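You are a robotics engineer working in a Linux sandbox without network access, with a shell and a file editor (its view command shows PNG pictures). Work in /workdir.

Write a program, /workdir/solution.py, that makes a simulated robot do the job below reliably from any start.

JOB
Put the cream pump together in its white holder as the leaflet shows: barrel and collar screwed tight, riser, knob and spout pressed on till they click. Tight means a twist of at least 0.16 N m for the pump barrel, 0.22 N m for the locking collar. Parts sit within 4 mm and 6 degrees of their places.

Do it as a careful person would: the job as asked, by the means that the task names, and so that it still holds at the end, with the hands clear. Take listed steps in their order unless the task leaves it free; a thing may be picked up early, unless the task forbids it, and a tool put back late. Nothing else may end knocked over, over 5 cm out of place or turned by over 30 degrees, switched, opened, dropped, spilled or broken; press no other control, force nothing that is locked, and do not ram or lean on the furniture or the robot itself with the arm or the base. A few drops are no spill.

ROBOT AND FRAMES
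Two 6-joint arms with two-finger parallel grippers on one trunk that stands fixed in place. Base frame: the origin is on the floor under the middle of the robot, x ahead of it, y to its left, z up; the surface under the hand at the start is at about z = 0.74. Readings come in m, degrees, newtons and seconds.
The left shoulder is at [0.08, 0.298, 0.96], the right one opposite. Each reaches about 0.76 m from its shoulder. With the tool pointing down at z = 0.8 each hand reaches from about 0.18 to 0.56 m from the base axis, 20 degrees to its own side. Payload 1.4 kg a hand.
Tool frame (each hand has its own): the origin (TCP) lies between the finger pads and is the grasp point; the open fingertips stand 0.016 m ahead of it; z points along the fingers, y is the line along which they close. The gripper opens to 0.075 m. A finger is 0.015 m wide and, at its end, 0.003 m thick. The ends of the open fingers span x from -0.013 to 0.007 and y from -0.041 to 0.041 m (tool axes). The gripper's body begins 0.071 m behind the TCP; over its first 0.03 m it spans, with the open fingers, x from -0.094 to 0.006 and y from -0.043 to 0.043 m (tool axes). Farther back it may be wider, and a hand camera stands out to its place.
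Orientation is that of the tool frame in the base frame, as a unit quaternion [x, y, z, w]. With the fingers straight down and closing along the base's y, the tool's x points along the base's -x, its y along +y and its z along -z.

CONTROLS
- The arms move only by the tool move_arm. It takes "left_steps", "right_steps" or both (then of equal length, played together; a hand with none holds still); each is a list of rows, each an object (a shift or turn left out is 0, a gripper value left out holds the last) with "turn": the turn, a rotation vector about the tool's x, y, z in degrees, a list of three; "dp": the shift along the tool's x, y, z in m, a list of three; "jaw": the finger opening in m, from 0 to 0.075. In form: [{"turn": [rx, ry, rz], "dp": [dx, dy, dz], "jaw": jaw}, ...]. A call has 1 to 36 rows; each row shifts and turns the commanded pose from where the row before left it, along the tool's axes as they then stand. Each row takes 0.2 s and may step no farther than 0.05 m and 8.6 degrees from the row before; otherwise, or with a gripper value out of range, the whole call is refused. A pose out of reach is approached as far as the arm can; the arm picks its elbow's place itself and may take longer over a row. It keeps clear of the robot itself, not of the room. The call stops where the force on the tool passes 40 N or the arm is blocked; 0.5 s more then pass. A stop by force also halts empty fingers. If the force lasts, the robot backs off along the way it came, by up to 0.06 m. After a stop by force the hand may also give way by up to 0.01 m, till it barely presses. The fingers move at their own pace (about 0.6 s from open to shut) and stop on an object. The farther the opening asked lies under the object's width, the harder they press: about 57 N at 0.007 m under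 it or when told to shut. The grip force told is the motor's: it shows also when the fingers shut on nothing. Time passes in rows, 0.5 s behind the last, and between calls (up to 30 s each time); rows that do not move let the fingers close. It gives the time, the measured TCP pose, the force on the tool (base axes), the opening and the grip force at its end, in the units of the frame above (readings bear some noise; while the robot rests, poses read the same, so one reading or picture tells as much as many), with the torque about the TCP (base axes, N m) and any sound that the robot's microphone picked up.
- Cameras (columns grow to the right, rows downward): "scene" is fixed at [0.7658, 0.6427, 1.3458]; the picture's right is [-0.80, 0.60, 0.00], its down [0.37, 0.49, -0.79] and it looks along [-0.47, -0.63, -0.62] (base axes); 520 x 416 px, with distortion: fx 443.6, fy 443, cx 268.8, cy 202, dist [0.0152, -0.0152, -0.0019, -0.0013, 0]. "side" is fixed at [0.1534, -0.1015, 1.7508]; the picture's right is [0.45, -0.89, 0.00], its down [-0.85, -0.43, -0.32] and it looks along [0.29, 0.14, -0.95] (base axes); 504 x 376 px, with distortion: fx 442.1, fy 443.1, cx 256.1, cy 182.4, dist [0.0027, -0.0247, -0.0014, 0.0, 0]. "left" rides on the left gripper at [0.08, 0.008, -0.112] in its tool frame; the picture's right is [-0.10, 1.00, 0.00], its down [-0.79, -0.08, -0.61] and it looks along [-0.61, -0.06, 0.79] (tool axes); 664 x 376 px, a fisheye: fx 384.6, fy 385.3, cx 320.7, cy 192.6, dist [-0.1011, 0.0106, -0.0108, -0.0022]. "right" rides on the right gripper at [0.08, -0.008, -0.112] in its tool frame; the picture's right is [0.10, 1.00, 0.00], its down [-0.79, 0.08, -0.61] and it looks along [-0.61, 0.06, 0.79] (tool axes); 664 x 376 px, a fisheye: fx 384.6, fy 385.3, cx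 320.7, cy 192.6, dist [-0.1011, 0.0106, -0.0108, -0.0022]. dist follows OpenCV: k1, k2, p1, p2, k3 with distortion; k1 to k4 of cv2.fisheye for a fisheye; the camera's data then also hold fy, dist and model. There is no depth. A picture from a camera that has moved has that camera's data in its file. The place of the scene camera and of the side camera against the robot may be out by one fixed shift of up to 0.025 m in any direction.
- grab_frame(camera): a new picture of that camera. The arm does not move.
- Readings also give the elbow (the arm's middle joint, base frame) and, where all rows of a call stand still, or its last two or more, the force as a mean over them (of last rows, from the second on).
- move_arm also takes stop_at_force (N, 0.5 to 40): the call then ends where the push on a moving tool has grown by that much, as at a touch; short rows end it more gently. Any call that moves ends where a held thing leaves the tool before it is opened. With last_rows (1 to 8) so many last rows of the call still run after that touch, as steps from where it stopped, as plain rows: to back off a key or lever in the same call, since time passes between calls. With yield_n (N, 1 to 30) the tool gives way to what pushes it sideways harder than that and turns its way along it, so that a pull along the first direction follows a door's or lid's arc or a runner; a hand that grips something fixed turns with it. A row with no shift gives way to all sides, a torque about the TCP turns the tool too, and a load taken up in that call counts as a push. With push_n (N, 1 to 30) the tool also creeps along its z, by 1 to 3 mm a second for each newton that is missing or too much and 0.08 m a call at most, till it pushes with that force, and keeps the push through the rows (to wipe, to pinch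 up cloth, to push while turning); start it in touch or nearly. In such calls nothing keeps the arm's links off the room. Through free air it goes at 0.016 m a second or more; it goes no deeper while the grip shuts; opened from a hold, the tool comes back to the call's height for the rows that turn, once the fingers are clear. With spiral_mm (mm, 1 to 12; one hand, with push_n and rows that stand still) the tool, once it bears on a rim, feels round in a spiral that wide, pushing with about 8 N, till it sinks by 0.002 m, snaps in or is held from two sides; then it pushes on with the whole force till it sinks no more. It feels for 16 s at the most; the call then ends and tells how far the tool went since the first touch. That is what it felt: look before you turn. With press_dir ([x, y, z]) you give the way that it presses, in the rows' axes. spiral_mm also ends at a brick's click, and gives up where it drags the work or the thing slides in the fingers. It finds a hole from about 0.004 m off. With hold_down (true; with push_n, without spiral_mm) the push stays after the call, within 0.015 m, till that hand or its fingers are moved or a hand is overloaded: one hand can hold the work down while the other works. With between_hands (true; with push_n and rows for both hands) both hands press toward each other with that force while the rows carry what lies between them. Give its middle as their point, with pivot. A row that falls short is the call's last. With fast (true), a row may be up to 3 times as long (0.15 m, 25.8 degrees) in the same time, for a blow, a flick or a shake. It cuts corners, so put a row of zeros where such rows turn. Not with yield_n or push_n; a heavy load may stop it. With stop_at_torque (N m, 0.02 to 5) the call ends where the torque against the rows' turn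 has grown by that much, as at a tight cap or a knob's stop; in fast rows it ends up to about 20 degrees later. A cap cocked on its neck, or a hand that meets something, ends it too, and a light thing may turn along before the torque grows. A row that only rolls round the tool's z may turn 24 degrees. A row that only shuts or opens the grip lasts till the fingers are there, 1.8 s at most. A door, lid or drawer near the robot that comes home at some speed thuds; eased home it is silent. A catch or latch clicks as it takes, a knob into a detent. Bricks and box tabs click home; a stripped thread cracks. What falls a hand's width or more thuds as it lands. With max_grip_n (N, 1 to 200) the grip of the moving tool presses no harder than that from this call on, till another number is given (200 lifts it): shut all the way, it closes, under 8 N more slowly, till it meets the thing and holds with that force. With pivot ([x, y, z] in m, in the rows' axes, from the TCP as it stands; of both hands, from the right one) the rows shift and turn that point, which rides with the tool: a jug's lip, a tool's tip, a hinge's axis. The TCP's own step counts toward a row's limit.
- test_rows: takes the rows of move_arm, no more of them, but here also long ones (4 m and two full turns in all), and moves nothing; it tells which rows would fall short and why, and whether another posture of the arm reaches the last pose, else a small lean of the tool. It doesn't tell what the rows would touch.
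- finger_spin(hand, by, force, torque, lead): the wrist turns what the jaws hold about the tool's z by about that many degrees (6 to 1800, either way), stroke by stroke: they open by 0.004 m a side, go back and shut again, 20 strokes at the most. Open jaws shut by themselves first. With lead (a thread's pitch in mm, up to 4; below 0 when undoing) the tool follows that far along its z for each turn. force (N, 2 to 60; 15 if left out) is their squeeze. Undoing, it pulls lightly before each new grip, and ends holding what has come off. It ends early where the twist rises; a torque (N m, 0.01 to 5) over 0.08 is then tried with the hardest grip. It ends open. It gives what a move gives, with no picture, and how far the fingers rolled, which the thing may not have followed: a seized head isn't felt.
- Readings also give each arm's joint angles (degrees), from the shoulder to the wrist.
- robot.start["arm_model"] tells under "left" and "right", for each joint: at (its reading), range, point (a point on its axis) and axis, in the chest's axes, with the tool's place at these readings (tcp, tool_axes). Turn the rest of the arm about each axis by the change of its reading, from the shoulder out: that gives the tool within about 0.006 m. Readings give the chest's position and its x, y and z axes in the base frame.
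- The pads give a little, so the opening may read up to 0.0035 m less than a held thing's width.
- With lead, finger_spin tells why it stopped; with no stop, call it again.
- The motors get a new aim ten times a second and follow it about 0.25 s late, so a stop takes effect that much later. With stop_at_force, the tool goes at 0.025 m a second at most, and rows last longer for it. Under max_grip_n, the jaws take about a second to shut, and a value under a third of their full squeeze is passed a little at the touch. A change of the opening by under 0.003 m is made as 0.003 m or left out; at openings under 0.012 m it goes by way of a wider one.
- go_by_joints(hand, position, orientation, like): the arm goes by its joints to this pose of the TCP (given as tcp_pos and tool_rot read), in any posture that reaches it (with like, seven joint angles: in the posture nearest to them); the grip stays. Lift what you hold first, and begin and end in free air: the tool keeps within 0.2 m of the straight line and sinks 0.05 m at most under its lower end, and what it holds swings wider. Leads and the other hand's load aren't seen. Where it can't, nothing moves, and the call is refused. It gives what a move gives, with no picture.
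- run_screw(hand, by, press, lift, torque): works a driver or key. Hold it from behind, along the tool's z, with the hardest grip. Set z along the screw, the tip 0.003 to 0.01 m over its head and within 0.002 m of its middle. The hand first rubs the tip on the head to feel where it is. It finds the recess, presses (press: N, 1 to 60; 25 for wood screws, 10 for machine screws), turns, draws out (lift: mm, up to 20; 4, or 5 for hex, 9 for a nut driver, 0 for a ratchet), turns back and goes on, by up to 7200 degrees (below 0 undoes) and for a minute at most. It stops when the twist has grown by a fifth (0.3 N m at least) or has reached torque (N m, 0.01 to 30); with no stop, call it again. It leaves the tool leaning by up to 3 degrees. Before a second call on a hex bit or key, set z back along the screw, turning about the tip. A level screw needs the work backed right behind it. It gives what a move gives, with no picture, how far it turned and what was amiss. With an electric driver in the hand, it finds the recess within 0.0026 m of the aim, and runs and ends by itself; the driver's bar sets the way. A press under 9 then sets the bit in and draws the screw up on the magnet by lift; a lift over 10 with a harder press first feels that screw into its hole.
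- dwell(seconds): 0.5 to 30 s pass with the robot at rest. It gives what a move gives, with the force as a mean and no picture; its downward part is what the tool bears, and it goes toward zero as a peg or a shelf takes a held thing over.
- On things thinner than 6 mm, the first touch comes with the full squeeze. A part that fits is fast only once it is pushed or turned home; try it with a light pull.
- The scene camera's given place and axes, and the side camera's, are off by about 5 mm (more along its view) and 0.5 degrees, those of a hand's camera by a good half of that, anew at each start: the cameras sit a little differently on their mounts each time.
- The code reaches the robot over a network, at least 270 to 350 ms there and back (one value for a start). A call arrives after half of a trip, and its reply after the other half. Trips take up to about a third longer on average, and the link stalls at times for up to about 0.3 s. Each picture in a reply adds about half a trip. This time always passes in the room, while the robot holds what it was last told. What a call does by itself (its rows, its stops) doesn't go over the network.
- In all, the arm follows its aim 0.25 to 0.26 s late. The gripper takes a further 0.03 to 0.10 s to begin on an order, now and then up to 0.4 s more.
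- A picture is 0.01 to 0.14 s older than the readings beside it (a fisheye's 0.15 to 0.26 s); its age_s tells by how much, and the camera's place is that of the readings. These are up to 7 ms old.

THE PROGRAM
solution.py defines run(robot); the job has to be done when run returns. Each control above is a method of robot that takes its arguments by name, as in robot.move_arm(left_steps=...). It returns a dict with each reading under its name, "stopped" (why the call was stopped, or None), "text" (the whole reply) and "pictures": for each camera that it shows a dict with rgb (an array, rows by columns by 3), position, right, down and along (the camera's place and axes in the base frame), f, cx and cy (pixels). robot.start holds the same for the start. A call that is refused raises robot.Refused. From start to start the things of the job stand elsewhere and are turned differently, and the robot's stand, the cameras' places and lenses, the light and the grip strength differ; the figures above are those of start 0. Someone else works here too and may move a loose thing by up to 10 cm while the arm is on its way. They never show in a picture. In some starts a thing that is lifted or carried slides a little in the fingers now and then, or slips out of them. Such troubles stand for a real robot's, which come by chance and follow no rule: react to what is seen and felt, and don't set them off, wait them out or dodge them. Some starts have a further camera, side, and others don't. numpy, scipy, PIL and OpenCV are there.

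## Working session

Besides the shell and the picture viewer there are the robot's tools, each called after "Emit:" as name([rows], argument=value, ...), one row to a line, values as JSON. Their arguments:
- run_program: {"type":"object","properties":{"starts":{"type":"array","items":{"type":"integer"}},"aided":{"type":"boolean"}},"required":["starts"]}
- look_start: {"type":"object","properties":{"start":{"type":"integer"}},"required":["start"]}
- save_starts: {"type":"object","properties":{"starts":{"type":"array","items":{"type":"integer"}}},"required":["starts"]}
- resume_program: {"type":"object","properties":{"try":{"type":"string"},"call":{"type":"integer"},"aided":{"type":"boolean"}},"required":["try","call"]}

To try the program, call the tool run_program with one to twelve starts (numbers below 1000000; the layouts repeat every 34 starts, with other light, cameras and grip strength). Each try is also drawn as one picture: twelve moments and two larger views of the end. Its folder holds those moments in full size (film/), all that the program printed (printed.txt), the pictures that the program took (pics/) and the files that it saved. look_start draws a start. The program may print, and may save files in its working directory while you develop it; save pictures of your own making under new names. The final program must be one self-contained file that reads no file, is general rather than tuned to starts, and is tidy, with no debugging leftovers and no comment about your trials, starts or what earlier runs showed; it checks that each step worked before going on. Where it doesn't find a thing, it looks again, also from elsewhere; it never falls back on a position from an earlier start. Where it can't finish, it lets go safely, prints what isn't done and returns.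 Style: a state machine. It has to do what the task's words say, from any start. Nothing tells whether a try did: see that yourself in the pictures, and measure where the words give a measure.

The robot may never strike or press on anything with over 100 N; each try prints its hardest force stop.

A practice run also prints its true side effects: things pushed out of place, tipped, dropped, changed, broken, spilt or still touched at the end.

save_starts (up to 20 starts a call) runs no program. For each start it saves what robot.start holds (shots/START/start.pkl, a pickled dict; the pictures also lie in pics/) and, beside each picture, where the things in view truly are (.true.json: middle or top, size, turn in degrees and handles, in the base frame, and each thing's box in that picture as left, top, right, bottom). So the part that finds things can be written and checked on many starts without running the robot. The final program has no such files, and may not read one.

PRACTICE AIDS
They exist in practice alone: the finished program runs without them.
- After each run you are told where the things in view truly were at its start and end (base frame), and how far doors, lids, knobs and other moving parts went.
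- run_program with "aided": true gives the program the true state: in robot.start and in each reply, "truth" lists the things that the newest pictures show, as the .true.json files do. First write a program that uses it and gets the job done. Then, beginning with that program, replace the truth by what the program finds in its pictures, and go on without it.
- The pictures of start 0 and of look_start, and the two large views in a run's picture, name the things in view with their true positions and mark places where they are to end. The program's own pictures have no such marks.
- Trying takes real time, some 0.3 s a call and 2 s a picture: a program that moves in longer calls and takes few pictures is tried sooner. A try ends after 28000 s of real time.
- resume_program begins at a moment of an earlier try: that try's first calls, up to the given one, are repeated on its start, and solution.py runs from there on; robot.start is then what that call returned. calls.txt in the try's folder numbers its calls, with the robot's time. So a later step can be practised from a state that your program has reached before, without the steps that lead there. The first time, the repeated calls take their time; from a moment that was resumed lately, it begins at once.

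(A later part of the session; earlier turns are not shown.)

```bash
cd /workdir && cat src/55_grasp.py src/60_search.py src/65_steps.py
```

```text
# ---------------------------------------------------------------------------------------------
# Choosing grasps and viewpoints.
# ---------------------------------------------------------------------------------------------

@dataclass(frozen=True)
class Grip:
    """A place to hold a part by (millimetres): round about its z, or flat across its y."""
    point: tuple
    width: float
    cost: float = 0
    round: bool = True


GRIPS = {
    BODY: (Grip((RISER_X, 0, 33), 31.8, 0.3), Grip((8, 0, 16), 36, round=False)),
    BALL: (Grip((0, 0, 7), 14),),
    BARREL: (Grip((0, 0, 70), 41.2), Grip((0, 0, 50), 41.2, 0.1)),
    RISER: (Grip((0, 0, 94), 22), Grip((0, 0, 65), 22, 0.1)),
    SPRING: (Grip((0, 0, 45), 24), Grip((0, 0, 32), 24, 0.3)),
    PLUNGER: (Grip((0, 0, 53), 13.9), Grip((0, 0, 40), 13.9, 0.3)),
    COVER: (Grip((3, 0, 8), 56.2, round=False), Grip((-25, 0, 8), 56.2, 0.5, False),
            Grip((30, 0, 8), 56.2, 0.5, False)),
    COLLAR: (Grip((0, 0, 12), 49.5),),
    KNOB: (Grip((0, 0, 18.5), 35.5),),
    SPOUT: (Grip((0, 0, 17), 24.4),),
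}
SYMMETRIC = BALL, BARREL, RISER, SPRING, PLUNGER, COLLAR, KNOB
FINGERTIP = 16 * MM


@dataclass
class Grasp:
    tool: np.ndarray        # in the part's axes
    point: np.ndarray
    width: float
    cost: float
    family: int             # shared by grasps that differ only by a turn about the part's z


@lru_cache
def grasps_of(shape):
    grasps, down = [], turned(EY, np.pi)
    depths = {11: 0, 7.5: 0.2, 4.5: 0.6} if shape is not BALL else {4.5: 0, 2.5: 0.5}
    kinds = itertools.product(GRIPS[shape], depths, range(-170, 181, 10))
    for family, (grip, depth, pitch) in enumerate(kinds):
        point = np.array(grip.point) * MM
        lean = down @ turned(EY, pitch * DEG) @ shifted(z=depth * MM - FINGERTIP)
        grasps += [Grasp(shifted(*point) @ turned(EZ, azimuth * DEG) @ lean, point, grip.width * MM,
                         grip.cost + depths[depth], family)
                   for azimuth in range(0, 360, 15 if grip.round else 180)]
    return grasps


def rate_grasps(hand, grasps, place, terrain, opening, lift):
    """The cost of each grasp on a part at this pose, where the hand comes and goes from above."""
    tools = place @ np.array([grasp.tool for grasp in grasps])
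    postures = hand.kinematics.solve(tools)
    leeway = np.minimum(hand.leeway(postures), hand.leeway(hand.kinematics.solve(shifted(z=lift) @ tools)))
    tilt, slope = np.arccos(np.clip(-tools[:, 2, 2], -1, 1)), abs(tools[:, 2, 1])
    fine = (leeway > 3 * DEG) & (tilt < 85 * DEG) & (slope < 0.4)
    room, widths = np.full(len(grasps), -1.0), np.array([grasp.width for grasp in grasps])
    for width in np.unique(widths[fine]):
        group = fine & (widths == width)
        room[group] = terrain.room(hand, postures[group], min(width + opening, OPEN))
    cost = ((tilt / (55 * DEG)) ** 2 + 8 * slope ** 2 + 2 * np.exp(-leeway / (10 * DEG))
            + 1.5 * np.exp(-np.maximum(room, 0) / (2 * MM)))
    return np.where(room > 0, cost, np.inf)


def pair_grasps(shape, pick, put):
    """The cheapest grasp for both ends, as (cost, grasp at the pick, grasp at the put)."""
    grasps = grasps_of(shape)
    pick = pick + [grasp.cost for grasp in grasps]
    partner = np.arange(len(grasps))
    if shape in SYMMETRIC:
        families = np.array([grasp.family for grasp in grasps])
        order = np.lexsort((put, families))
        partner = order[np.searchsorted(families[order], families)]
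    best = np.argmin(pick + put[partner])
    return pick[best] + put[partner[best]], grasps[best], grasps[partner[best]]


@lru_cache
def camera_rosette():
    """Directions to look along, each with the ways that the camera may be turned on it."""
    sights = np.array([turned(EZ, azimuth * DEG) @ turned(EY, elevation * DEG) @ pose(np.c_[-EY, -EZ, EX])
                       for azimuth in range(0, 360, 15) for elevation in (12, 22, 35, 50, 65, 85)])
    turns = np.array([turned(EZ, spin * DEG) @ turned(EY, aside * DEG) @ turned(EX, -above * DEG)
                      for spin in range(-180, 180, 30) for aside, above in ((0, 3), (0, 14), (-25, 12), (25, 12))])
    return (sights[:, None] @ turns).reshape(-1, 4, 4), sights[:, :3, 2].repeat(len(turns), 0)


def hidden_by(pieces, eye, points):
    rays = points.reshape(-1, 3) - eye
    depths = [shape.thickness(carry(inverse(place), eye), rays @ place[:3, :3], 0, 1) for shape, place in pieces]
    return (sum(depths, np.zeros(len(rays))) > 0).reshape(points.shape[:-1])


def viewpoints(world, hand, points, preference, but=(), gap=OPEN):
    """Postures from which a hand's camera sees these points, the best first. `preference` gives
    the cost of looking along each of several directions."""
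    centre, reaches = points.mean(0), (0.16, 0.19, 0.23, 0.3)
    cameras, views = (np.concatenate([array] * len(reaches)) for array in camera_rosette())
    distances = np.repeat(reaches, len(views) // len(reaches))
    cameras[:, :3, 3] = centre - views * distances[:, None]
    postures = hand.kinematics.solve(cameras @ inverse(hand.camera.local))
    leeway = hand.leeway(postures)
    cameras, views, distances, postures, leeway = (array[leeway > 4 * DEG] for array in
                                                   (cameras, views, distances, postures, leeway))
    local = (points - cameras[:, None, :3, 3]) @ cameras[:, :3, :3]
    own = [(shape, inverse(hand.camera.pose()) @ place) for shape, place in hand.pieces(gap=gap)[1:4]]
    hidden = ~hand.lens.shows(hand.lens.project(local), 20) | hidden_by(own, np.zeros(3), local)
    cost = (preference(views) + distances / 0.1 + np.exp(-leeway / (8 * DEG))
            + 0.15 * abs(postures - hand.posture()).max(1))
    order = np.argsort(cost + 4 * hidden.mean(1))[:1200]
    terrain = world.terrain(arm=world.other(hand))
    screens, chosen = world.other(hand).pieces() + world.pieces(but), {}
    for index in order[terrain.room(hand, postures[order], gap) > 8 * MM]:
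        eye = cameras[index, :3, 3]
        if tuple(eye) not in chosen and len(chosen) < 60:
            chosen[tuple(eye)] = cost[index] + 4 * (hidden[index] | hidden_by(screens, eye, points)).mean(), index
    return [postures[index] for _, index in sorted(chosen.values())]




# ---------------------------------------------------------------------------------------------
# Finding things whose places aren't known, in several views from above.
# ---------------------------------------------------------------------------------------------

UPRIGHT, INVERTED = np.eye(4), turned(EY, np.pi)
ON_SIDE = [turned(EX, 90 * DEG), turned(EX, -90 * DEG)]


def lying(angle=90):
    return turned(EY, angle * DEG)


# How each shape can rest, the likeliest way first.
ATTITUDES = {
    HOLDER: [UPRIGHT], LEAFLET: [UPRIGHT], BALL: [UPRIGHT],
    BODY: [UPRIGHT, *ON_SIDE, INVERTED], COVER: [UPRIGHT, INVERTED],
    BARREL: [lying(), UPRIGHT, INVERTED], RISER: [UPRIGHT, lying()], SPRING: [UPRIGHT, lying()],
    PLUNGER: [UPRIGHT, lying(96.5)], COLLAR: [UPRIGHT, INVERTED, lying()],
    KNOB: [UPRIGHT, INVERTED, lying(77)], SPOUT: [UPRIGHT, lying(), lying(-90)],
}
BENCH = np.moveaxis(np.mgrid[0.15:0.83:4 * MM, -0.6:0.56:4 * MM], 0, -1)


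def ground_seen(view, spots):
    """Where points of the table fall in a view, and whether the robot leaves them in sight."""
    points = carry(inverse(view.camera.pose()), np.dstack([spots, np.full(spots.shape[:2], TABLE)]))
    pixels = view.picture.project(points)
    visible = view.picture.shows(pixels) & (length(points) < 0.55)
    visible[visible] = ~hidden_by(view.robot, np.zeros(3), points[visible])
    return pixels, visible


def find_boards(views):
    """The rough poses of the two blue boards, the left one first."""
    votes = np.zeros(BENCH.shape[:2], np.float32)
    for view in views:
        pixels, visible = ground_seen(view, BENCH)
        red, _, blue = np.moveaxis(sample(view.picture.rgb, pixels).astype(float), -1, 0)
        votes += visible * np.where(blue > 1.4 * red + 10, 1, -0.5)
    votes, boards = np.clip(votes, -0.5, 1), []
    around = np.moveaxis(np.mgrid[-40:41, -40:41, 0:1], 0, -1)[:, :, 0] * 4 * MM
    turns = [turned(EZ, yaw * DEG) for yaw in range(-180, 0, 3)]
    stencils = [np.float32(PLATE.distance(around @ turn[:3, :3] - 4 * MM * EZ) < 0) for turn in turns]
    for _ in range(2):
        scores = np.array([cv2.filter2D(votes, -1, stencil / stencil.sum()) for stencil in stencils])
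        turn, *spot = np.unravel_index(scores.argmax(), scores.shape)
        if scores.max() > 0.3:
            boards.append(shifted(*BENCH[tuple(spot)], TABLE + 8 * MM) @ turns[turn])
            votes[length(BENCH - BENCH[tuple(spot)]) < 0.14] = -0.5
    return sorted(boards, key=lambda board: -board[1, 3])


class Chart:
    """A view laid flat on the table. For each of several directions it tells where an edge runs
    that no known thing accounts for (above 0), and where none does (below 0)."""
    CELL, SIZE, DIRECTIONS = 2 * MM, 440, 8

    def __init__(self, view):
        self.view, self.eye = view, view.camera.pose()[:3, 3]
        ticks = (np.arange(self.SIZE // 2) * 2 + 0.5 - self.SIZE / 2) * self.CELL
        pixels, visible = ground_seen(view, self.eye[:2] + np.dstack(np.meshgrid(ticks, ticks, indexing="ij")))
        self.open = cv2.resize(cv2.erode(np.float32(visible), None, borderValue=0), None, fx=2, fy=2)
        smooth = cv2.GaussianBlur(view.picture.rgb.astype(np.float32), (0, 0), 0.8)
        flat = sample(smooth, cv2.resize(np.float32(pixels), None, fx=4, fy=4))
        down, right = (cv2.Scharr(flat, -1, dx, 1 - dx, scale=1 / 32) for dx in (0, 1))
        dd, dr, rr = (cv2.blur(cv2.transform(a * b, np.full((1, 3), 1 / 3)), (3, 3))
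                      for a, b in ((down, down), (down, right), (right, right)))
        faint, layers = 0.8 + 2 * view.picture.slopes[2], []
        for angle in np.arange(self.DIRECTIONS) * np.pi / self.DIRECTIONS:
            cos, sin = float(np.cos(angle)), float(np.sin(angle))
            along = abs(dd * cos ** 2 + dr * (2 * cos * sin) + rr * sin ** 2)
            strength = np.maximum(np.sqrt(abs(dd + rr - along)) - 1.2 * np.sqrt(along), 0) ** 2
            merit = cv2.dilate(strength / (strength + 2 * faint ** 2), np.ones((5, 5)))
            merit = cv2.resize(merit, None, fx=0.5, fy=0.5, interpolation=cv2.INTER_AREA)
            usual = cv2.blur(merit * self.open, (19, 19)) / (cv2.blur(self.open, (19, 19)) + 0.01)
            layers.append((merit - np.maximum(usual, 0.3)) * self.open)
        self.layers = np.array(layers)

    def cells(self, x, y, z):
        east, north, up = np.float32(self.eye)
        scale = np.float32((up - TABLE) / self.CELL) / np.maximum(up - z, np.float32(0.01))
        row, column = (np.clip(offset * scale + (self.SIZE + 1) / 2, 0, self.SIZE - 1).astype(np.int32)
                       for offset in (x - east, y - north))
        return row, column

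    def account_for(self, shape, place):
        """Takes a known thing's edges out, and all that it hides unless things may lie on it."""
        kept = np.ones(self.open.shape, np.float32)
        points = carry(place, shape.outline(carry(inverse(place), self.eye)).points)
        for row, column in zip(*self.cells(*points.T)):
            cv2.circle(kept, (int(column), int(row)), 1 + round(shape.step / 2 / self.CELL), 0, -1)
        for solid in shape.solids if shape is LEAFLET or shape in GRIPS else ():
            cells = np.stack(self.cells(*carry(place, solid.skin(3 * shape.step)).T)[::-1], 1)
            cv2.fillConvexPoly(kept, cv2.convexHull(cells), 0)
        self.layers *= kept
        self.open *= kept

    def evidence(self, shape, attitude, yaws, centres):
        """For each of these centres near one another, and each yaw, the sum along the outline."""
        sight = self.eye - centres.mean(0)
        ring = sketches(shape, attitude, min(round(angle_between(sight, EZ) / (12 * DEG)), 4))
        rows = ring[np.rint((heading(sight) - yaws) / (2 * np.pi) * len(ring)).astype(int) % len(ring)]
        turns = Rotation.from_rotvec(yaws[:, None] * EZ).as_matrix().transpose(0, 2, 1)
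        points, ways = rows[..., :3] @ turns, rows[..., 3:6] @ turns
        rays = sight - points
        flat = ways[..., :2] - rays[..., :2] * ways[..., 2:] / rays[..., 2:]
        layer = np.rint(np.arctan2(flat[..., 1], flat[..., 0]) / np.pi * self.DIRECTIONS).astype(np.int32)
        row, column = self.cells(*(np.float32(centres[:, axis, None, None]) + np.float32(points[..., axis])
                                   for axis in range(3)))
        found = self.layers.take((layer % self.DIRECTIONS * self.SIZE + row) * self.SIZE + column)
        return np.einsum("cyp,yp->cy", found, np.float32(rows[..., 6] * np.minimum(length(flat), 1)))


def resting(shape, attitude):
    """The pose of a shape that rests on z = 0 with its centre over the origin."""
    place = ATTITUDES[shape][attitude] @ shifted(*-shape.centre)
    return shifted(z=-carry(place, shape.skin)[:, 2].min()) @ place


@lru_cache(maxsize=None)
def sketches(shape, attitude, lean):
    """Some points of the outline with their directions and weights, as seen from all round."""
    place, ring = ATTITUDES[shape][attitude] @ shifted(*-shape.centre), []
    for azimuth in range(0, 360, 20 if lean else 360):
        eye = carry(turned(EZ, azimuth * DEG) @ turned(EY, lean * 12 * DEG), 0.35 * EZ)
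        outline = shape.outline(carry(inverse(place), eye))
        ways = outline.ways @ place[:3, :3].T
        weights = np.cumsum(np.where(outline.outer, 1, 0.5) * length(np.cross(ways, unit(eye))))
        count = int(np.clip(shape.radius / (1.5 * MM), 16, 80))
        chosen = np.searchsorted(weights, (np.arange(count) + 0.5) / count * weights[-1])
        ring.append(np.c_[carry(place, outline.points[chosen]), ways[chosen],
                          np.full(count, weights[-1] / count * shape.step / (8 * MM))])
    return np.array(ring)


class Search:
    """Finds things in kept views, one after the other. What is found can't mislead any more."""

    def __init__(self, world, views):
        self.world, self.views = world, views
        self.charts = [Chart(view) for view in views]
        self.floor, self.free = np.full(BENCH.shape[:2], TABLE), np.ones(BENCH.shape[:2], bool)
        for piece in world.pieces():
            self.account_for(*piece)

    def account_for(self, shape, place):
        for chart in self.charts:
            chart.account_for(shape, place)
        tops = Terrain([(shape, place)], 1).floors(BENCH)[..., 0]
        if shape is LEAFLET or shape in GRIPS:
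            self.free &= tops < TABLE + MM
        elif shape in (BOARD, HOLDER):
            self.floor = np.maximum(self.floor, tops)

    def busy(self, reach):
        """The free spots that have unexplained edges near them in a good part of their views."""
        edges, seen_from, size = 0, 0, (1 + 2 * int(reach / Chart.CELL),) * 2
        for chart in self.charts:
            cells = chart.cells(BENCH[..., 0], BENCH[..., 1], self.floor + 5 * MM)
            near = cv2.blur(np.maximum(chart.layers.max(0), 0), size)[cells]
            edges, seen_from = edges + np.minimum(near / 0.1, 1), seen_from + cv2.blur(chart.open, size)[cells]
        return self.free & (edges > 0.45 * seen_from + 0.2)

    def candidates(self, shape, attitude, busy):
        """The likeliest poses of a shape that rests in this attitude, with their scores."""
        place = resting(shape, attitude)
        reach = length(carry(place, shape.skin)[:, :2]).max()
        steps = 1 if shape in SYMMETRIC and abs(place[2, 2]) > 0.99 else int(np.clip(reach / (1.4 * MM), 12, 120))
        yaws = np.arange(steps) * 2 * np.pi / steps
        if shape in (HOLDER, LEAFLET):
            yaws = yaws[abs(yaws - 1.5 * np.pi) < 20 * DEG]
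        size = (1 + 2 * int(reach / (8 * MM)),) * 2
        floor = self.floor if shape is BALL else cv2.blur(np.minimum(self.floor, TABLE + 8 * MM), size)
        spots = np.dstack([BENCH, floor])[busy]
        centres, scores = spots + carry(place, shape.centre), np.zeros((len(spots), len(yaws)), np.float32)
        tiles = np.argwhere(busy) // 20 @ (1000, 1)
        for tile in (tiles == number for number in np.unique(tiles)):
            for chart in self.charts:
                if shape is LEAFLET or chart.open[chart.cells(*centres[tile].T)].any():
                    scores[tile] += chart.evidence(shape, attitude, yaws, centres[tile])
        found = []
        while len(found) < 6 and scores.max(initial=0) > 0:
            spot, yaw = np.unravel_index(scores.argmax(), scores.shape)
            found.append((scores.max(), shifted(*spots[spot]) @ turned(EZ, yaws[yaw]) @ place))
            near = length(spots - spots[spot]) < max(0.012, 0.4 * reach)
            scores[np.ix_(near, np.cos(yaws - yaws[yaw]) > 0)] = 0
        return found

    def sights(self, thing, place):
        """Supposes that the thing has about this pose, and gives the views to test that in."""
        thing.reset(None, place)
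        edge = thing.shape in GRIPS and np.ptp(self.floor[length(BENCH - thing.centre()[:2]) < thing.shape.radius]) > 0
        thing.doubt((5, 5, 3) if edge else (0.5, 0.5, 3), (2, 2, 2 if edge else 0.7))
        return [(view, thing) for view in self.views if view.shows(thing)]

    def merit(self, thing, place):
        sights = self.sights(thing, place)
        fits = self.world.fit(sights, 0) if sights else []
        support, expected = sum(fit.support for fit in fits), sum(fit.expected for fit in fits)
        return support - 0.3 * expected, support / (expected + 1)

    def find(self, thing, hints=()):
        shape = thing.shape
        busy = self.busy(np.clip(0.6 * shape.radius, 0.008, 0.04))
        found = [entry for attitude in range(len(ATTITUDES[shape])) for entry in self.candidates(shape, attitude, busy)]
        found.sort(key=lambda entry: -entry[0])
        places = [*hints, *(place for score, place in found[:8] if score > 0.45 * found[0][0])]
        merits = [self.merit(thing, place) for place in places]
        self.report = [(score, place, merit) for score, place, merit in zip([0] * len(hints) + [f[0] for f in found], places, merits)]
        thing.known = bool(places) and max(merits)[0] > 0
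        if thing.known:
            self.world.match(self.sights(thing, places[merits.index(max(merits))]), 0)
            self.account_for(shape, thing.pose())
        return thing.known
@dataclass(frozen=True)
class Step:
    """One step of the leaflet. Heights are in millimetres above the part's seat."""
    part: str
    base: str           # the thing that it goes on or in
    seat: tuple         # in the axes of the base
    clear: float        # from this height up it is clear of the rest
    low: float          # the hand lowers it to this height
    means: str          # what takes it from there to its seat: "weight", "screw" or "press"


STEPS = (
    Step("body", "holder", (0, 0, 1), 9, 0, "weight"),
    Step("first ball", "body", (BARREL_X, 0, 14), 16.4, 16, "weight"),
    Step("second ball", "body", (RISER_X, 0, 8), 33.5, 33, "weight"),
    Step("barrel", "body", (BARREL_X, 0, 20.2), 10.2, 9, "screw"),
    Step("riser", "body", (RISER_X, 0, 26.4), 15.1, 2, "press"),
    Step("spring", "barrel", (0, 0, 10), 91, 62, "weight"),
    Step("plunger", "barrel", (0, 0, 64.8), 36.2, 0, "weight"),
    Step("cover", "body", (0, 0, 95), 55, 0, "weight"),
    Step("collar", "barrel", (0, 0, 87.6), 52.5, 9, "screw"),
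    Step("knob", "plunger", (0, 0, 65.5), 9.5, 2, "press"),
    Step("spout", "riser", (0, 0, 108.6), 12.6, 2, "press"),
)
```

```bash
cd /workdir && cat src/70_cell.py src/72_join.py dev/hooks.py dev/xbase.py
```

```text
# ---------------------------------------------------------------------------------------------
# Skills: looking, picking up and putting down.
# ---------------------------------------------------------------------------------------------

# Postures of the left arm (degrees) from which its camera sees its half of the table.
SURVEY = np.array([[-40, 5, 110, 80, -10, -45], [-20, 40, 65, 65, 20, -90], [-5, 5, 120, 45, 40, -100],
                   [25, 35, 80, 60, 35, -95], [5, 35, 65, 80, -20, 95], [-30, 35, 80, 65, -40, 95],
                   [-10, -15, 135, 50, -40, 90], [-40, -25, 150, 25, -35, 95]]) * DEG

PITCH = 3 * MM
TIGHT = 0.55    # N m as read, which includes up to 0.2 N m of the joints' friction
SPIRAL_ANGLES = np.sqrt(np.arange(48) * 4 * np.pi)
SPIRAL = np.c_[np.cos(SPIRAL_ANGLES), np.sin(SPIRAL_ANGLES), 0 * SPIRAL_ANGLES] * SPIRAL_ANGLES[:, None] * 0.19 * MM
SUNFLOWER = np.array([(np.cos(2.4 * count), np.sin(2.4 * count)) for count in range(40)]) * np.arange(40)[:, None] ** 0.5 * 0.45 * MM


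def swung(tool, point, angle):
    return about(point, turned(EZ, angle)) @ tool


@dataclass
class Carry:
    """A way to bring a part somewhere: the arm, its grasp, and the part's pose at the end."""
    cost: float
    arm: Arm
    grasp: Grasp
    goal: np.ndarray


class Cell:
    def __init__(self, robot):
        self.world = World(robot.start)
        self.things = self.world.things
        self.arms = [Arm(robot, self.world, hand) for hand in self.world.hands.values()]
        self.arms[0].partner, self.arms[1].partner = self.arms[::-1]

    def look(self, arm, *things):
        return self.world.learn(View(self.world, arm.hand, arm.picture()), *things)

    def straighten(self, thing):
        """Turns the axes of a round thing about its own z so that x is level."""
        place = thing.pose()
        if thing.shape is BALL:
            thing.turn_axes(about(BALL.centre, pose(place[:3, :3].T)))
        elif thing.shape in SYMMETRIC:
            thing.turn_axes(turned(EZ, np.arctan2(-place[2, 0], place[2, 1])))

    def plan_carry(self, thing, goal, lift=0.03):
        self.straighten(thing)
        grasps = grasps_of(thing.shape)
        here = self.world.terrain()
        there = Terrain([(SURROUNDINGS, np.eye(4)), (thing.shape, goal), *self.world.pieces([thing])])
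        options = []
        for arm in self.arms:
            pick = rate_grasps(arm.hand, grasps, thing.pose(), here, 0.012, 0.03)
            put = rate_grasps(arm.hand, grasps, goal, there, 0.008, lift)
            cost, first, last = pair_grasps(thing.shape, pick, put)
            options.append(Carry(cost, arm, first, goal @ last.tool @ inverse(first.tool)))
        return min(options, key=lambda option: option.cost)

    def pick(self, arm, thing, grasp):
        gap = min(grasp.width + 0.012, OPEN)
        arm.travel(arm.above(thing.pose() @ grasp.tool, gap, 12 * MM), gap)
        thing.doubt((1, 1, 2), (2, 2, 0.5))
        for height in (0.012, 0):
            self.look(arm, thing)
            arm.settle(shifted(z=height) @ thing.pose() @ grasp.tool, 1.5 * MM, tries=2)
        self.look(arm, thing)
        arm.settle(thing.pose() @ grasp.tool, 1 * MM, tries=3)
        if not -0.0045 < arm.jaws(SHUT) - grasp.width < 0.002:
            arm.jaws(gap)
            raise Setback(f"missed the {thing.name}")
        self.take_over(arm, thing, grasp)
        arm.glide(shifted(z=0.028) @ arm.hand.pose(), step=0.01)
        arm.trim()

    def take_over(self, arm, thing, grasp):
        """The pads have drawn the part into their middle, and parallel to them."""
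        local = seen(arm.hand, thing)
        point = carry(local, grasp.point)
        across = local[:3, :3] @ grasp.tool[:3, 1]
        if next(grip.round for grip in GRIPS[thing.shape] if grip.width * MM == grasp.width):
            across = unit(EY - local[:3, 2] * local[1, 2])
        thing.reset(arm.hand, shifted(y=-point[1]) @ about(point, swing(across, EY)) @ local)
        thing.loosen(spread((1, 2, 1.5), (1, 0.3, 1)), arm.hand.pose() @ shifted(*point * (1, 0, 1)))
        arm.load, arm.grasp = thing, grasp

    def tool_for(self, thing, place):
        """The tool pose that brings the held thing to this pose."""
        return place @ inverse(thing.local)

    def watch(self, arm, points, but):
        """Brings an arm's camera to look at these points from across the other camera's view."""
        theirs = unit((points.mean(0) - arm.partner.hand.camera.pose()[:3, 3]) * (1, 1, 0))

        def preference(views):
            return 1.5 * (unit(views * (1, 1, 0)) @ theirs) ** 2 + 4 * (views[:, 2] + 0.45) ** 2

        postures = viewpoints(self.world, arm.hand, points, preference, but)
        if not postures:
            raise Setback("no view of the work")
        arm.travel(postures[0], OPEN)

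    def seat_of(self, step):
        """Where the part of a step belongs. A round part may stay turned as it is."""
        thing, seat = self.things[step.part], self.things[step.base].pose() @ shifted(*np.multiply(step.seat, MM))
        if thing.held() and thing.shape in SYMMETRIC:
            turn = seat[:3, :3].T @ thing.pose()[:3, :3]
            seat = seat @ turned(EZ, np.arctan2(turn[1, 0] - turn[0, 1], turn[0, 0] + turn[1, 1]))
        return seat

    def height(self, step):
        return self.things[step.part].pose()[2, 3] - self.seat_of(step)[2, 3]

    def align(self, arm, step, height, eyes):
        """Holds the part this high over its seat, by what the cameras of these arms see."""
        thing, base = self.things[step.part], self.things[step.base]
        for _ in range(4):
            before = seen(base, thing)[:2, 3]
            for eye in eyes:
                self.look(eye, base, thing)
            changed = length(seen(base, thing)[:2, 3] - before)
            far = self.height(step) > height + 6 * MM
            arm.settle(self.tool_for(thing, self.seat_of(step) @ shifted(z=height)), point=thing.local[:3, 3])
            if changed < 0.7 * MM and not far:
                break

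    def lower(self, arm, step):
        """Lowers the part, and feels for the opening wherever it is caught on a rim."""
        searches = 0
        while True:
            left = self.height(step) - step.low * MM
            depth = min(6 * MM, max(left, 0) + 3 * MM)
            if arm.push(EZ * (arm.strain()[2] - depth), step=3 * MM):
                raise Setback(f"the {step.part} met something")
            if self.height(step) < (step.low + 3) * MM:
                if depth < 6 * MM or arm.strain()[2] > 3 * MM:
                    return
            elif arm.strain()[2] > 3.5 * MM:
                searches += 1
                if searches > 4 or not (self.feel if step.base == "holder" else self.peck)(arm, step):
                    raise Setback(f"the {step.part} does not go in")

    def feel(self, arm, step):
        """Slides the part over the rim in a spiral, pressing lightly, till it sinks."""
        thing = self.things[step.part]
        rim = self.height(step)
        offset = (self.seat_of(step) - thing.pose())[:3, 3] * (1, 1, 0)
        middle = shifted(*(arm.strain() + offset - 3.2 * MM * EZ)) @ arm.command
        for piece in np.array_split(SPIRAL, 8):
            if arm.play([shifted(*shift) @ middle for shift in piece]):
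                return False
            if self.height(step) < rim - 1.8 * MM:
                arm.push(arm.strain() * (1, 1, 0))
                return True
        return False

    def peck(self, arm, step):
        """Sets the part down on the rim here and there till it sinks. Sliding would rock the pump."""
        thing = self.things[step.part]
        rim = self.height(step)
        for count, spot in enumerate(SUNFLOWER):
            over = arm.hand.reading_at(arm.posture_for(self.tool_for(thing, self.seat_of(step) @ shifted(*spot, rim))))
            if arm.play([shifted(z=rise * MM) @ over for rise in (2.5, 2.5, 0, -2, -3.5)]):
                return False
            self.note(f"    peck {count} {spot / MM} {rel(self.seat_of(step), thing.pose()).round(1)} {(arm.strain() / MM).round(1)}")
            if self.height(step) < rim - 1.8 * MM:
                return True
        return False

    def twist_torque(self, arm, axis):
        """The torque with which the tool turns clockwise about an upright through this point."""
        force, torque = (np.array(arm.reply[arm.name + reading]) for reading in ("_force", "_wrist_torque"))
        return (torque + np.cross(arm.hand.pose()[:3, 3] - axis, force))[2]

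    def free_arc(self, arm, thing, tool, gap):
        """How far the tool can turn about the thing's upright, clockwise and back."""
        angles = np.arange(-150, 151, 5) * DEG
        postures = arm.hand.kinematics.solve(np.array([swung(tool, thing.centre(), angle) for angle in angles]))
        free = arm.hand.leeway(postures) > 3 * DEG
        terrain = self.world.terrain([thing], arm.partner.hand)
        free[free] = terrain.room(arm.hand, postures[free], gap) > 0
        return [sign * 5 * DEG * np.argmin(np.r_[free[30 + sign::sign], False]) for sign in (-1, 1)]

    def screw(self, arm, step):
        """Turns the part clockwise about its axis, stroke by stroke, till it is tight."""
        thing, hand = self.things[step.part], arm.hand
        gap, axis = min(arm.grasp.width + 0.01, OPEN), self.seat_of(step)[:3, 3]
        tool = self.tool_for(thing, self.seat_of(step) @ shifted(z=step.low * MM))
        end, start = self.free_arc(arm, thing, tool, gap)
        if start - end < 40 * DEG:
            raise Setback(f"no room to turn the {step.part}")
        angle, turned_by, torque, careful = 0, 0, 0, 0

        def path(first, last, press=0):
            down = press + min(turned_by / (2 * np.pi) * PITCH, step.low * MM)
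            angles = np.linspace(first, last, 2 + int(abs(last - first) / (7 * DEG)))[1:]
            return [shifted(z=-down) @ swung(tool, axis, angle) for angle in angles]

        while torque < TIGHT:
            careful = 4 if torque > 0.23 else careful - 1
            piece = 2.5 * DEG if careful > 0 else 16 * DEG
            if angle - piece < end:
                self.note(f"turned {turned_by / DEG:.0f} h {self.height(step) / MM:.1f} T {torque:.2f} strain {arm.strain() / MM}")
                arm.glide(*path(angle, angle))
                arm.jaws(gap)
                thing.attach(self.things[step.base])
                arm.glide(*path(angle, start))
                arm.trim()
                arm.settle(*path(start, start), 1 * MM, tries=2)
                arm.jaws(SHUT)
                thing.reset(hand, inverse(hand.pose()) @ thing.pose())
                angle = start
            if arm.glide(*path(angle, angle - piece, 5 * MM)) or turned_by > 4.5 * 2 * np.pi:
                raise Setback(f"the {step.part} does not get tight")
            angle, turned_by, torque = angle - piece, turned_by + piece, self.twist_torque(arm, axis)
            if torque > 0.2: self.note(f"    {turned_by / DEG:.0f} T {torque:.2f}")

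    def press(self, arm, step):
        """Pushes the part down harder and harder till it clicks. The wrist gives way under the
        load and would tip the pump over, so the command is moved against that."""
        thing, hand = self.things[step.part], arm.hand
        for _ in range(30):
            place = thing.pose()
            upright = self.seat_of(step) @ shifted(z=self.height(step))
            back = blend(place, upright, 0.7) @ inverse(place) @ hand.pose()
            rates = hand.kinematics.rates(hand.posture())
            give = rates[3:].T @ (hand.pose()[2, :3] * -1.5) / STIFFNESS
            give += np.linalg.solve(rates, to_twist(inverse(hand.pose()) @ back))
            arm.play([hand.nominal.forward(hand.nominal.solve(arm.command) + give)])
            self.note(f"  press {rel(self.seat_of(step), thing.pose()).round(1)} strain {(arm.strain() / MM).round(1)} F {arm.reply[arm.name + '_force']}")
            if arm.reply.get("heard"):
                return
            if arm.reply["stopped"] or arm.reply[arm.name + "_force"][2] > 34 or self.height(step) < -12 * MM:
                break
        raise Setback(f"the {step.part} does not click")

    def release(self, arm):
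        """Eases off, opens the fingers and lifts the hand clear."""
        if length(arm.strain()) > 2 * MM:
            arm.play([arm.hand.reading], step=5 * MM)
        arm.jaws(arm.hand.gap + 0.011)
        arm.load = None
        arm.follow(arm.way_up(arm.hand.posture())[1:3])


# ---- dev hooks ----
import pickle, time, traceback
LOG=[]; CALLS=[0]
def note(*a):
    print(CALLS[0],*a); LOG.append(('note',CALLS[0],' '.join(map(str,a))))
class Spy:
    def __init__(s,robot): s._r=robot; s.start=robot.start; s.Refused=robot.Refused; s.truth=robot.start.get('truth')
    def __getattr__(s,name):
        if name.startswith('_'): raise AttributeError(name)
        f=getattr(s._r,name)
        def g(**k):
            r=f(**k); CALLS[0]+=1
            if r.get('truth') is not None: s.truth=r['truth']
            rr={a:b for a,b in r.items() if a!='pictures'}
            if r.get('pictures'): rr['pictures']={c:{**p,'rgb':cv2.imencode('.png',p['rgb'])[1]} for c,p in r['pictures'].items()}
            LOG.append(('call',CALLS[0],name,k,rr))
            extra=[l for l in r['text'].splitlines() if not l.startswith(('left_','right_','chest','time_s','left joints','right joints'))]
            if name!='grab_frame' and (extra or r.get('stopped')): note('  >',name,r.get('stopped'),' | '.join(extra)[:300])
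            return r
        return g
_match=World.match
def match_logged(self,sights,*a,**k):
    before=[seen(v.camera,t) for v,t in sights]; fits=_match(self,sights,*a,**k)
    for (view,t),b,fit in zip(sights,before,fits): C=view.camera.pose(); LOG.append(('fit',view.picture.call,view.hand.name,t.name,b,fit.relative,fit.share,fit.expected,C,view.picture.gap,C@view.robot[0][1],seen(view.camera,t)))
    return fits
_pinit=Picture.__init__
def pinit(self,*a): _pinit(self,*a); self.call=CALLS[0]
Picture.__init__=pinit
World.match=match_logged
def save_log(): pickle.dump(LOG,open('log.pkl','wb'))
def snapshot(name,obj):
    pickle.dump(obj,open(f'snap_{name}.pkl','wb')); note('SNAP',name)
np.set_printoptions(precision=2,suppress=True,linewidth=200)
TN={'valve body':'body','pump barrel':'barrel','riser tube':'riser','return spring':'spring','pump plunger':'plunger','cover plate':'cover','locking collar':'collar','pump knob':'knob','pump spout':'spout'}
def named(truth):
    out={}
    for t in truth:
        if t['name'] in TN: out[TN[t['name']]]=t
        elif t['name']=='valve ball': out['second ball' if 'first ball' in out else 'first ball']=t
        elif t['name']=='drying board': out['left board' if t['centre'][1]>0 else 'right board']=t
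    return out
def aid(c,truth):
    for n,t in named(truth).items():
        th=c.things[n]; R=turned(EZ,t['yaw']*DEG)
        if 'board' in n: th.reset(None,shifted(*t['centre'][:2],0.748)@R); th.doubt((0.02,0.02,0.5),(0.4,0.4,0.05))
        else: th.reset(None,shifted(*t['centre'])@R@shifted(*-th.shape.centre)); th.doubt((t['tilt']+.1,t['tilt']+.1,1),(.6,.6,.6))
        th.known=True
def survey(c,robot):
    for arm in c.arms:
        h=arm.hand; c.world.match_fingers(h,Picture(robot.start['pictures'][arm.name],h.joints,h.gap))
        arm.jaws(0.014); c.world.match_fingers(h,arm.picture())
        for q in SURVEY:
            arm.follow(joint_line(h.posture(),q*(h.side,1,1,1,h.side,h.side)))
            c.look(arm)
        arm.follow(joint_line(h.posture(),arm.parking))
def state(arm,tag=''):
    r=arm.reply; n=arm.name; lag=arm.command[:3,3]-arm.hand.reading[:3,3]
    note(tag,n[0],'tcp',arm.hand.pose()[:3,3]*1e3,'lag',lag*1e3,'F',np.array(r.get(n+'_mean force',r[n+'_force'])),'T',np.array(r[n+'_wrist_torque']),'gap %.1f %.0fN'%(arm.hand.gap*1e3,r[n+'_finger_force']))
def tr(robot,*names):
    for t in robot.truth or []:
        if any(n in t['name'] for n in names): note('   truth',t['name'],t['centre'],t['yaw'],t['tilt'],t['foot_top_z'])
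def rel(a,b):
    return to_twist(inverse(a)@b)/spread(1,1)
def freeze(c,name):
    R=c.arms[0].robot
    for a in c.arms: a.robot=None; a.reply={k:v for k,v in a.reply.items() if k!='pictures'}
    import io
    class P(pickle.Pickler):
        def persistent_id(s,o):
            if isinstance(o,Shape) or (isinstance(o,type) and o.__module__==Shape.__module__):
                for k,v in globals().items():
                    if v is o: return k
            return None
    with open(f'snap_{name}.pkl','wb') as f: P(f).dump(c)
    for a in c.arms: a.robot=R
    note('SNAP',name)
def thaw(path,robot):
    class U(pickle.Unpickler):
        def persistent_load(s,k): return globals()[k]
        def find_class(s,m,n): return globals()[n] if n in globals() and not m.startswith(('numpy','builtins')) else super().find_class(m,n)
    c=U(open(path,'rb')).load()
    for a in c.arms: a.robot=robot
    return c
def run(robot):
    robot=Spy(robot)
    try: experiment(robot)
    except Exception: note(traceback.format_exc()[-900:])
    save_log()
def resume(robot,path):
    c=thaw('/workdir/runs/'+path,robot); return c
def down(arm): return (-arm.hand.pose()[2,:3]).tolist()
def still(arm,n=1,**k):
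    r=arm.play([arm.command],rest=n-1,**k); return r
def truth_of(c,robot,*names):
    c.arms[0].robot.grab_frame(camera='scene'); tr(robot,*names)
def refit(c,arm,thing,turn=3,shift=2):
    b=thing.local.copy(); thing.loosen(spread(turn,shift),arm.hand.pose()); f=c.look(arm,thing)[0]; note('   in hand',f and '%.2f'%f.share,rel(b,thing.local))
def spiral(radius,pitch,step):
    a=np.sqrt(np.arange(0,(2*np.pi*radius/pitch)**2,4*np.pi*step/pitch)); return np.c_[np.cos(a),np.sin(a),0*a]*(a*pitch/2/np.pi)[:,None]
def both_look(c,*things):
    for a in c.arms:
        f=c.look(a,*things); note(a.name,[x and '%.2f/%.0f'%(x.share,x.expected) for x in f],rel(things[0].pose(),things[-1].pose()))
def let_go(c,arm,parent,local,sd=(0.3,0.4)):
    thing=arm.load; arm.jaws(arm.hand.gap+0.01); arm.load=None; thing.reset(parent,local); thing.doubt(*sd)
    arm.glide(shifted(z=0.025)@arm.hand.pose(),step=0.008)
def bring(c,thing,goal,h=0.03):
    plan=c.plan_carry(thing,goal); arm=plan.arm; t=goal@plan.grasp.tool
    note(thing.name,'cost %.1f'%plan.cost,arm.name,'tilt %.0f'%(angle_between(t[:3,2],-EZ)/DEG),plan.grasp.point*1e3,arm.hand.kinematics.solve(plan.goal@plan.grasp.tool)/DEG)
    c.pick(arm,thing,plan.grasp); state(arm,'picked'); refit(c,arm,thing,0.1,0.1)
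    arm.travel(arm.posture_for(c.tool_for(thing,shifted(z=h)@plan.goal)))
    return arm,plan.goal
def ring(place,r,z0,z1): return carry(place,np.vstack([round_about(1,0.8)*r*MM+EZ*z*MM for z in (z0,z1)]))
Cell.note=staticmethod(note)
_look=Cell.look
def look_logged(c,arm,*things):
    f=_look(c,arm,*things)
    if len(things)==2: note('   ',arm.name[0],['%.2f/%.0f'%(x.share,x.expected) for x in f],to_twist(seen(*things))[3:]/MM)
    return f
Cell.look=look_logged
_feel=Cell.feel
def feel_logged(c,arm,step):
    note('  feel at',rel(c.seat_of(step),c.things[step.part].pose()).round(1),'strain',(arm.strain()/MM).round(1)); r=_feel(c,arm,step); note('  ->',r,rel(c.seat_of(step),c.things[step.part].pose()).round(1)); return r
Cell.feel=feel_logged
STEP={s.part:s for s in STEPS}
TRUE={v:k for k,v in TN.items()}
def hover(c,robot,name):
    step=STEP[name]; thing=c.things[name]; base=c.things[step.base]; h=(step.clear+4)*MM
    plan=c.plan_carry(thing,c.seat_of(step)@shifted(z=step.low*MM),h-step.low*MM+0.015); arm=plan.arm; t=plan.goal@plan.grasp.tool
    note(name,'cost %.1f'%plan.cost,arm.name,'tilt %.0f'%(angle_between(t[:3,2],-EZ)/DEG),plan.grasp.point*1e3,(arm.hand.kinematics.solve(t)/DEG).round())
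    c.pick(arm,thing,plan.grasp); c.look(arm,thing)
    arm.travel(arm.posture_for(c.tool_for(thing,shifted(z=h-step.low*MM+0.015)@plan.goal))); thing.loosen(spread((0.3,2,0.3),(2,0.1,2)),arm.hand.pose())
    eyes=[arm]
    if thing.shape is not BALL:
        c.watch(arm.partner,ring(c.seat_of(step),20,step.clear-25,step.clear+25),[base,thing]); eyes=[arm,arm.partner]
    c.align(arm,step,h,eyes); tr(robot,TRUE.get(name,'ball')); return arm
def finish(c,robot,arm,name):
    step=STEP[name]; thing=c.things[name]; base=c.things[step.base]
    c.lower(arm,step); note('lowered',rel(c.seat_of(step),thing.pose()).round(1),(arm.strain()/MM).round(1))
    if step.means=='screw': arm.partner.park(); c.screw(arm,step)
    if step.means=='press': c.press(arm,step)
    c.release(arm); thing.reset(base,shifted(*np.multiply(step.seat,MM))); thing.doubt(.3,(.3,.3,1.5))
    c.look(arm,base,thing); truth_of(c,robot,TRUE.get(name,'ball'),'body'); arm.partner.park()
```

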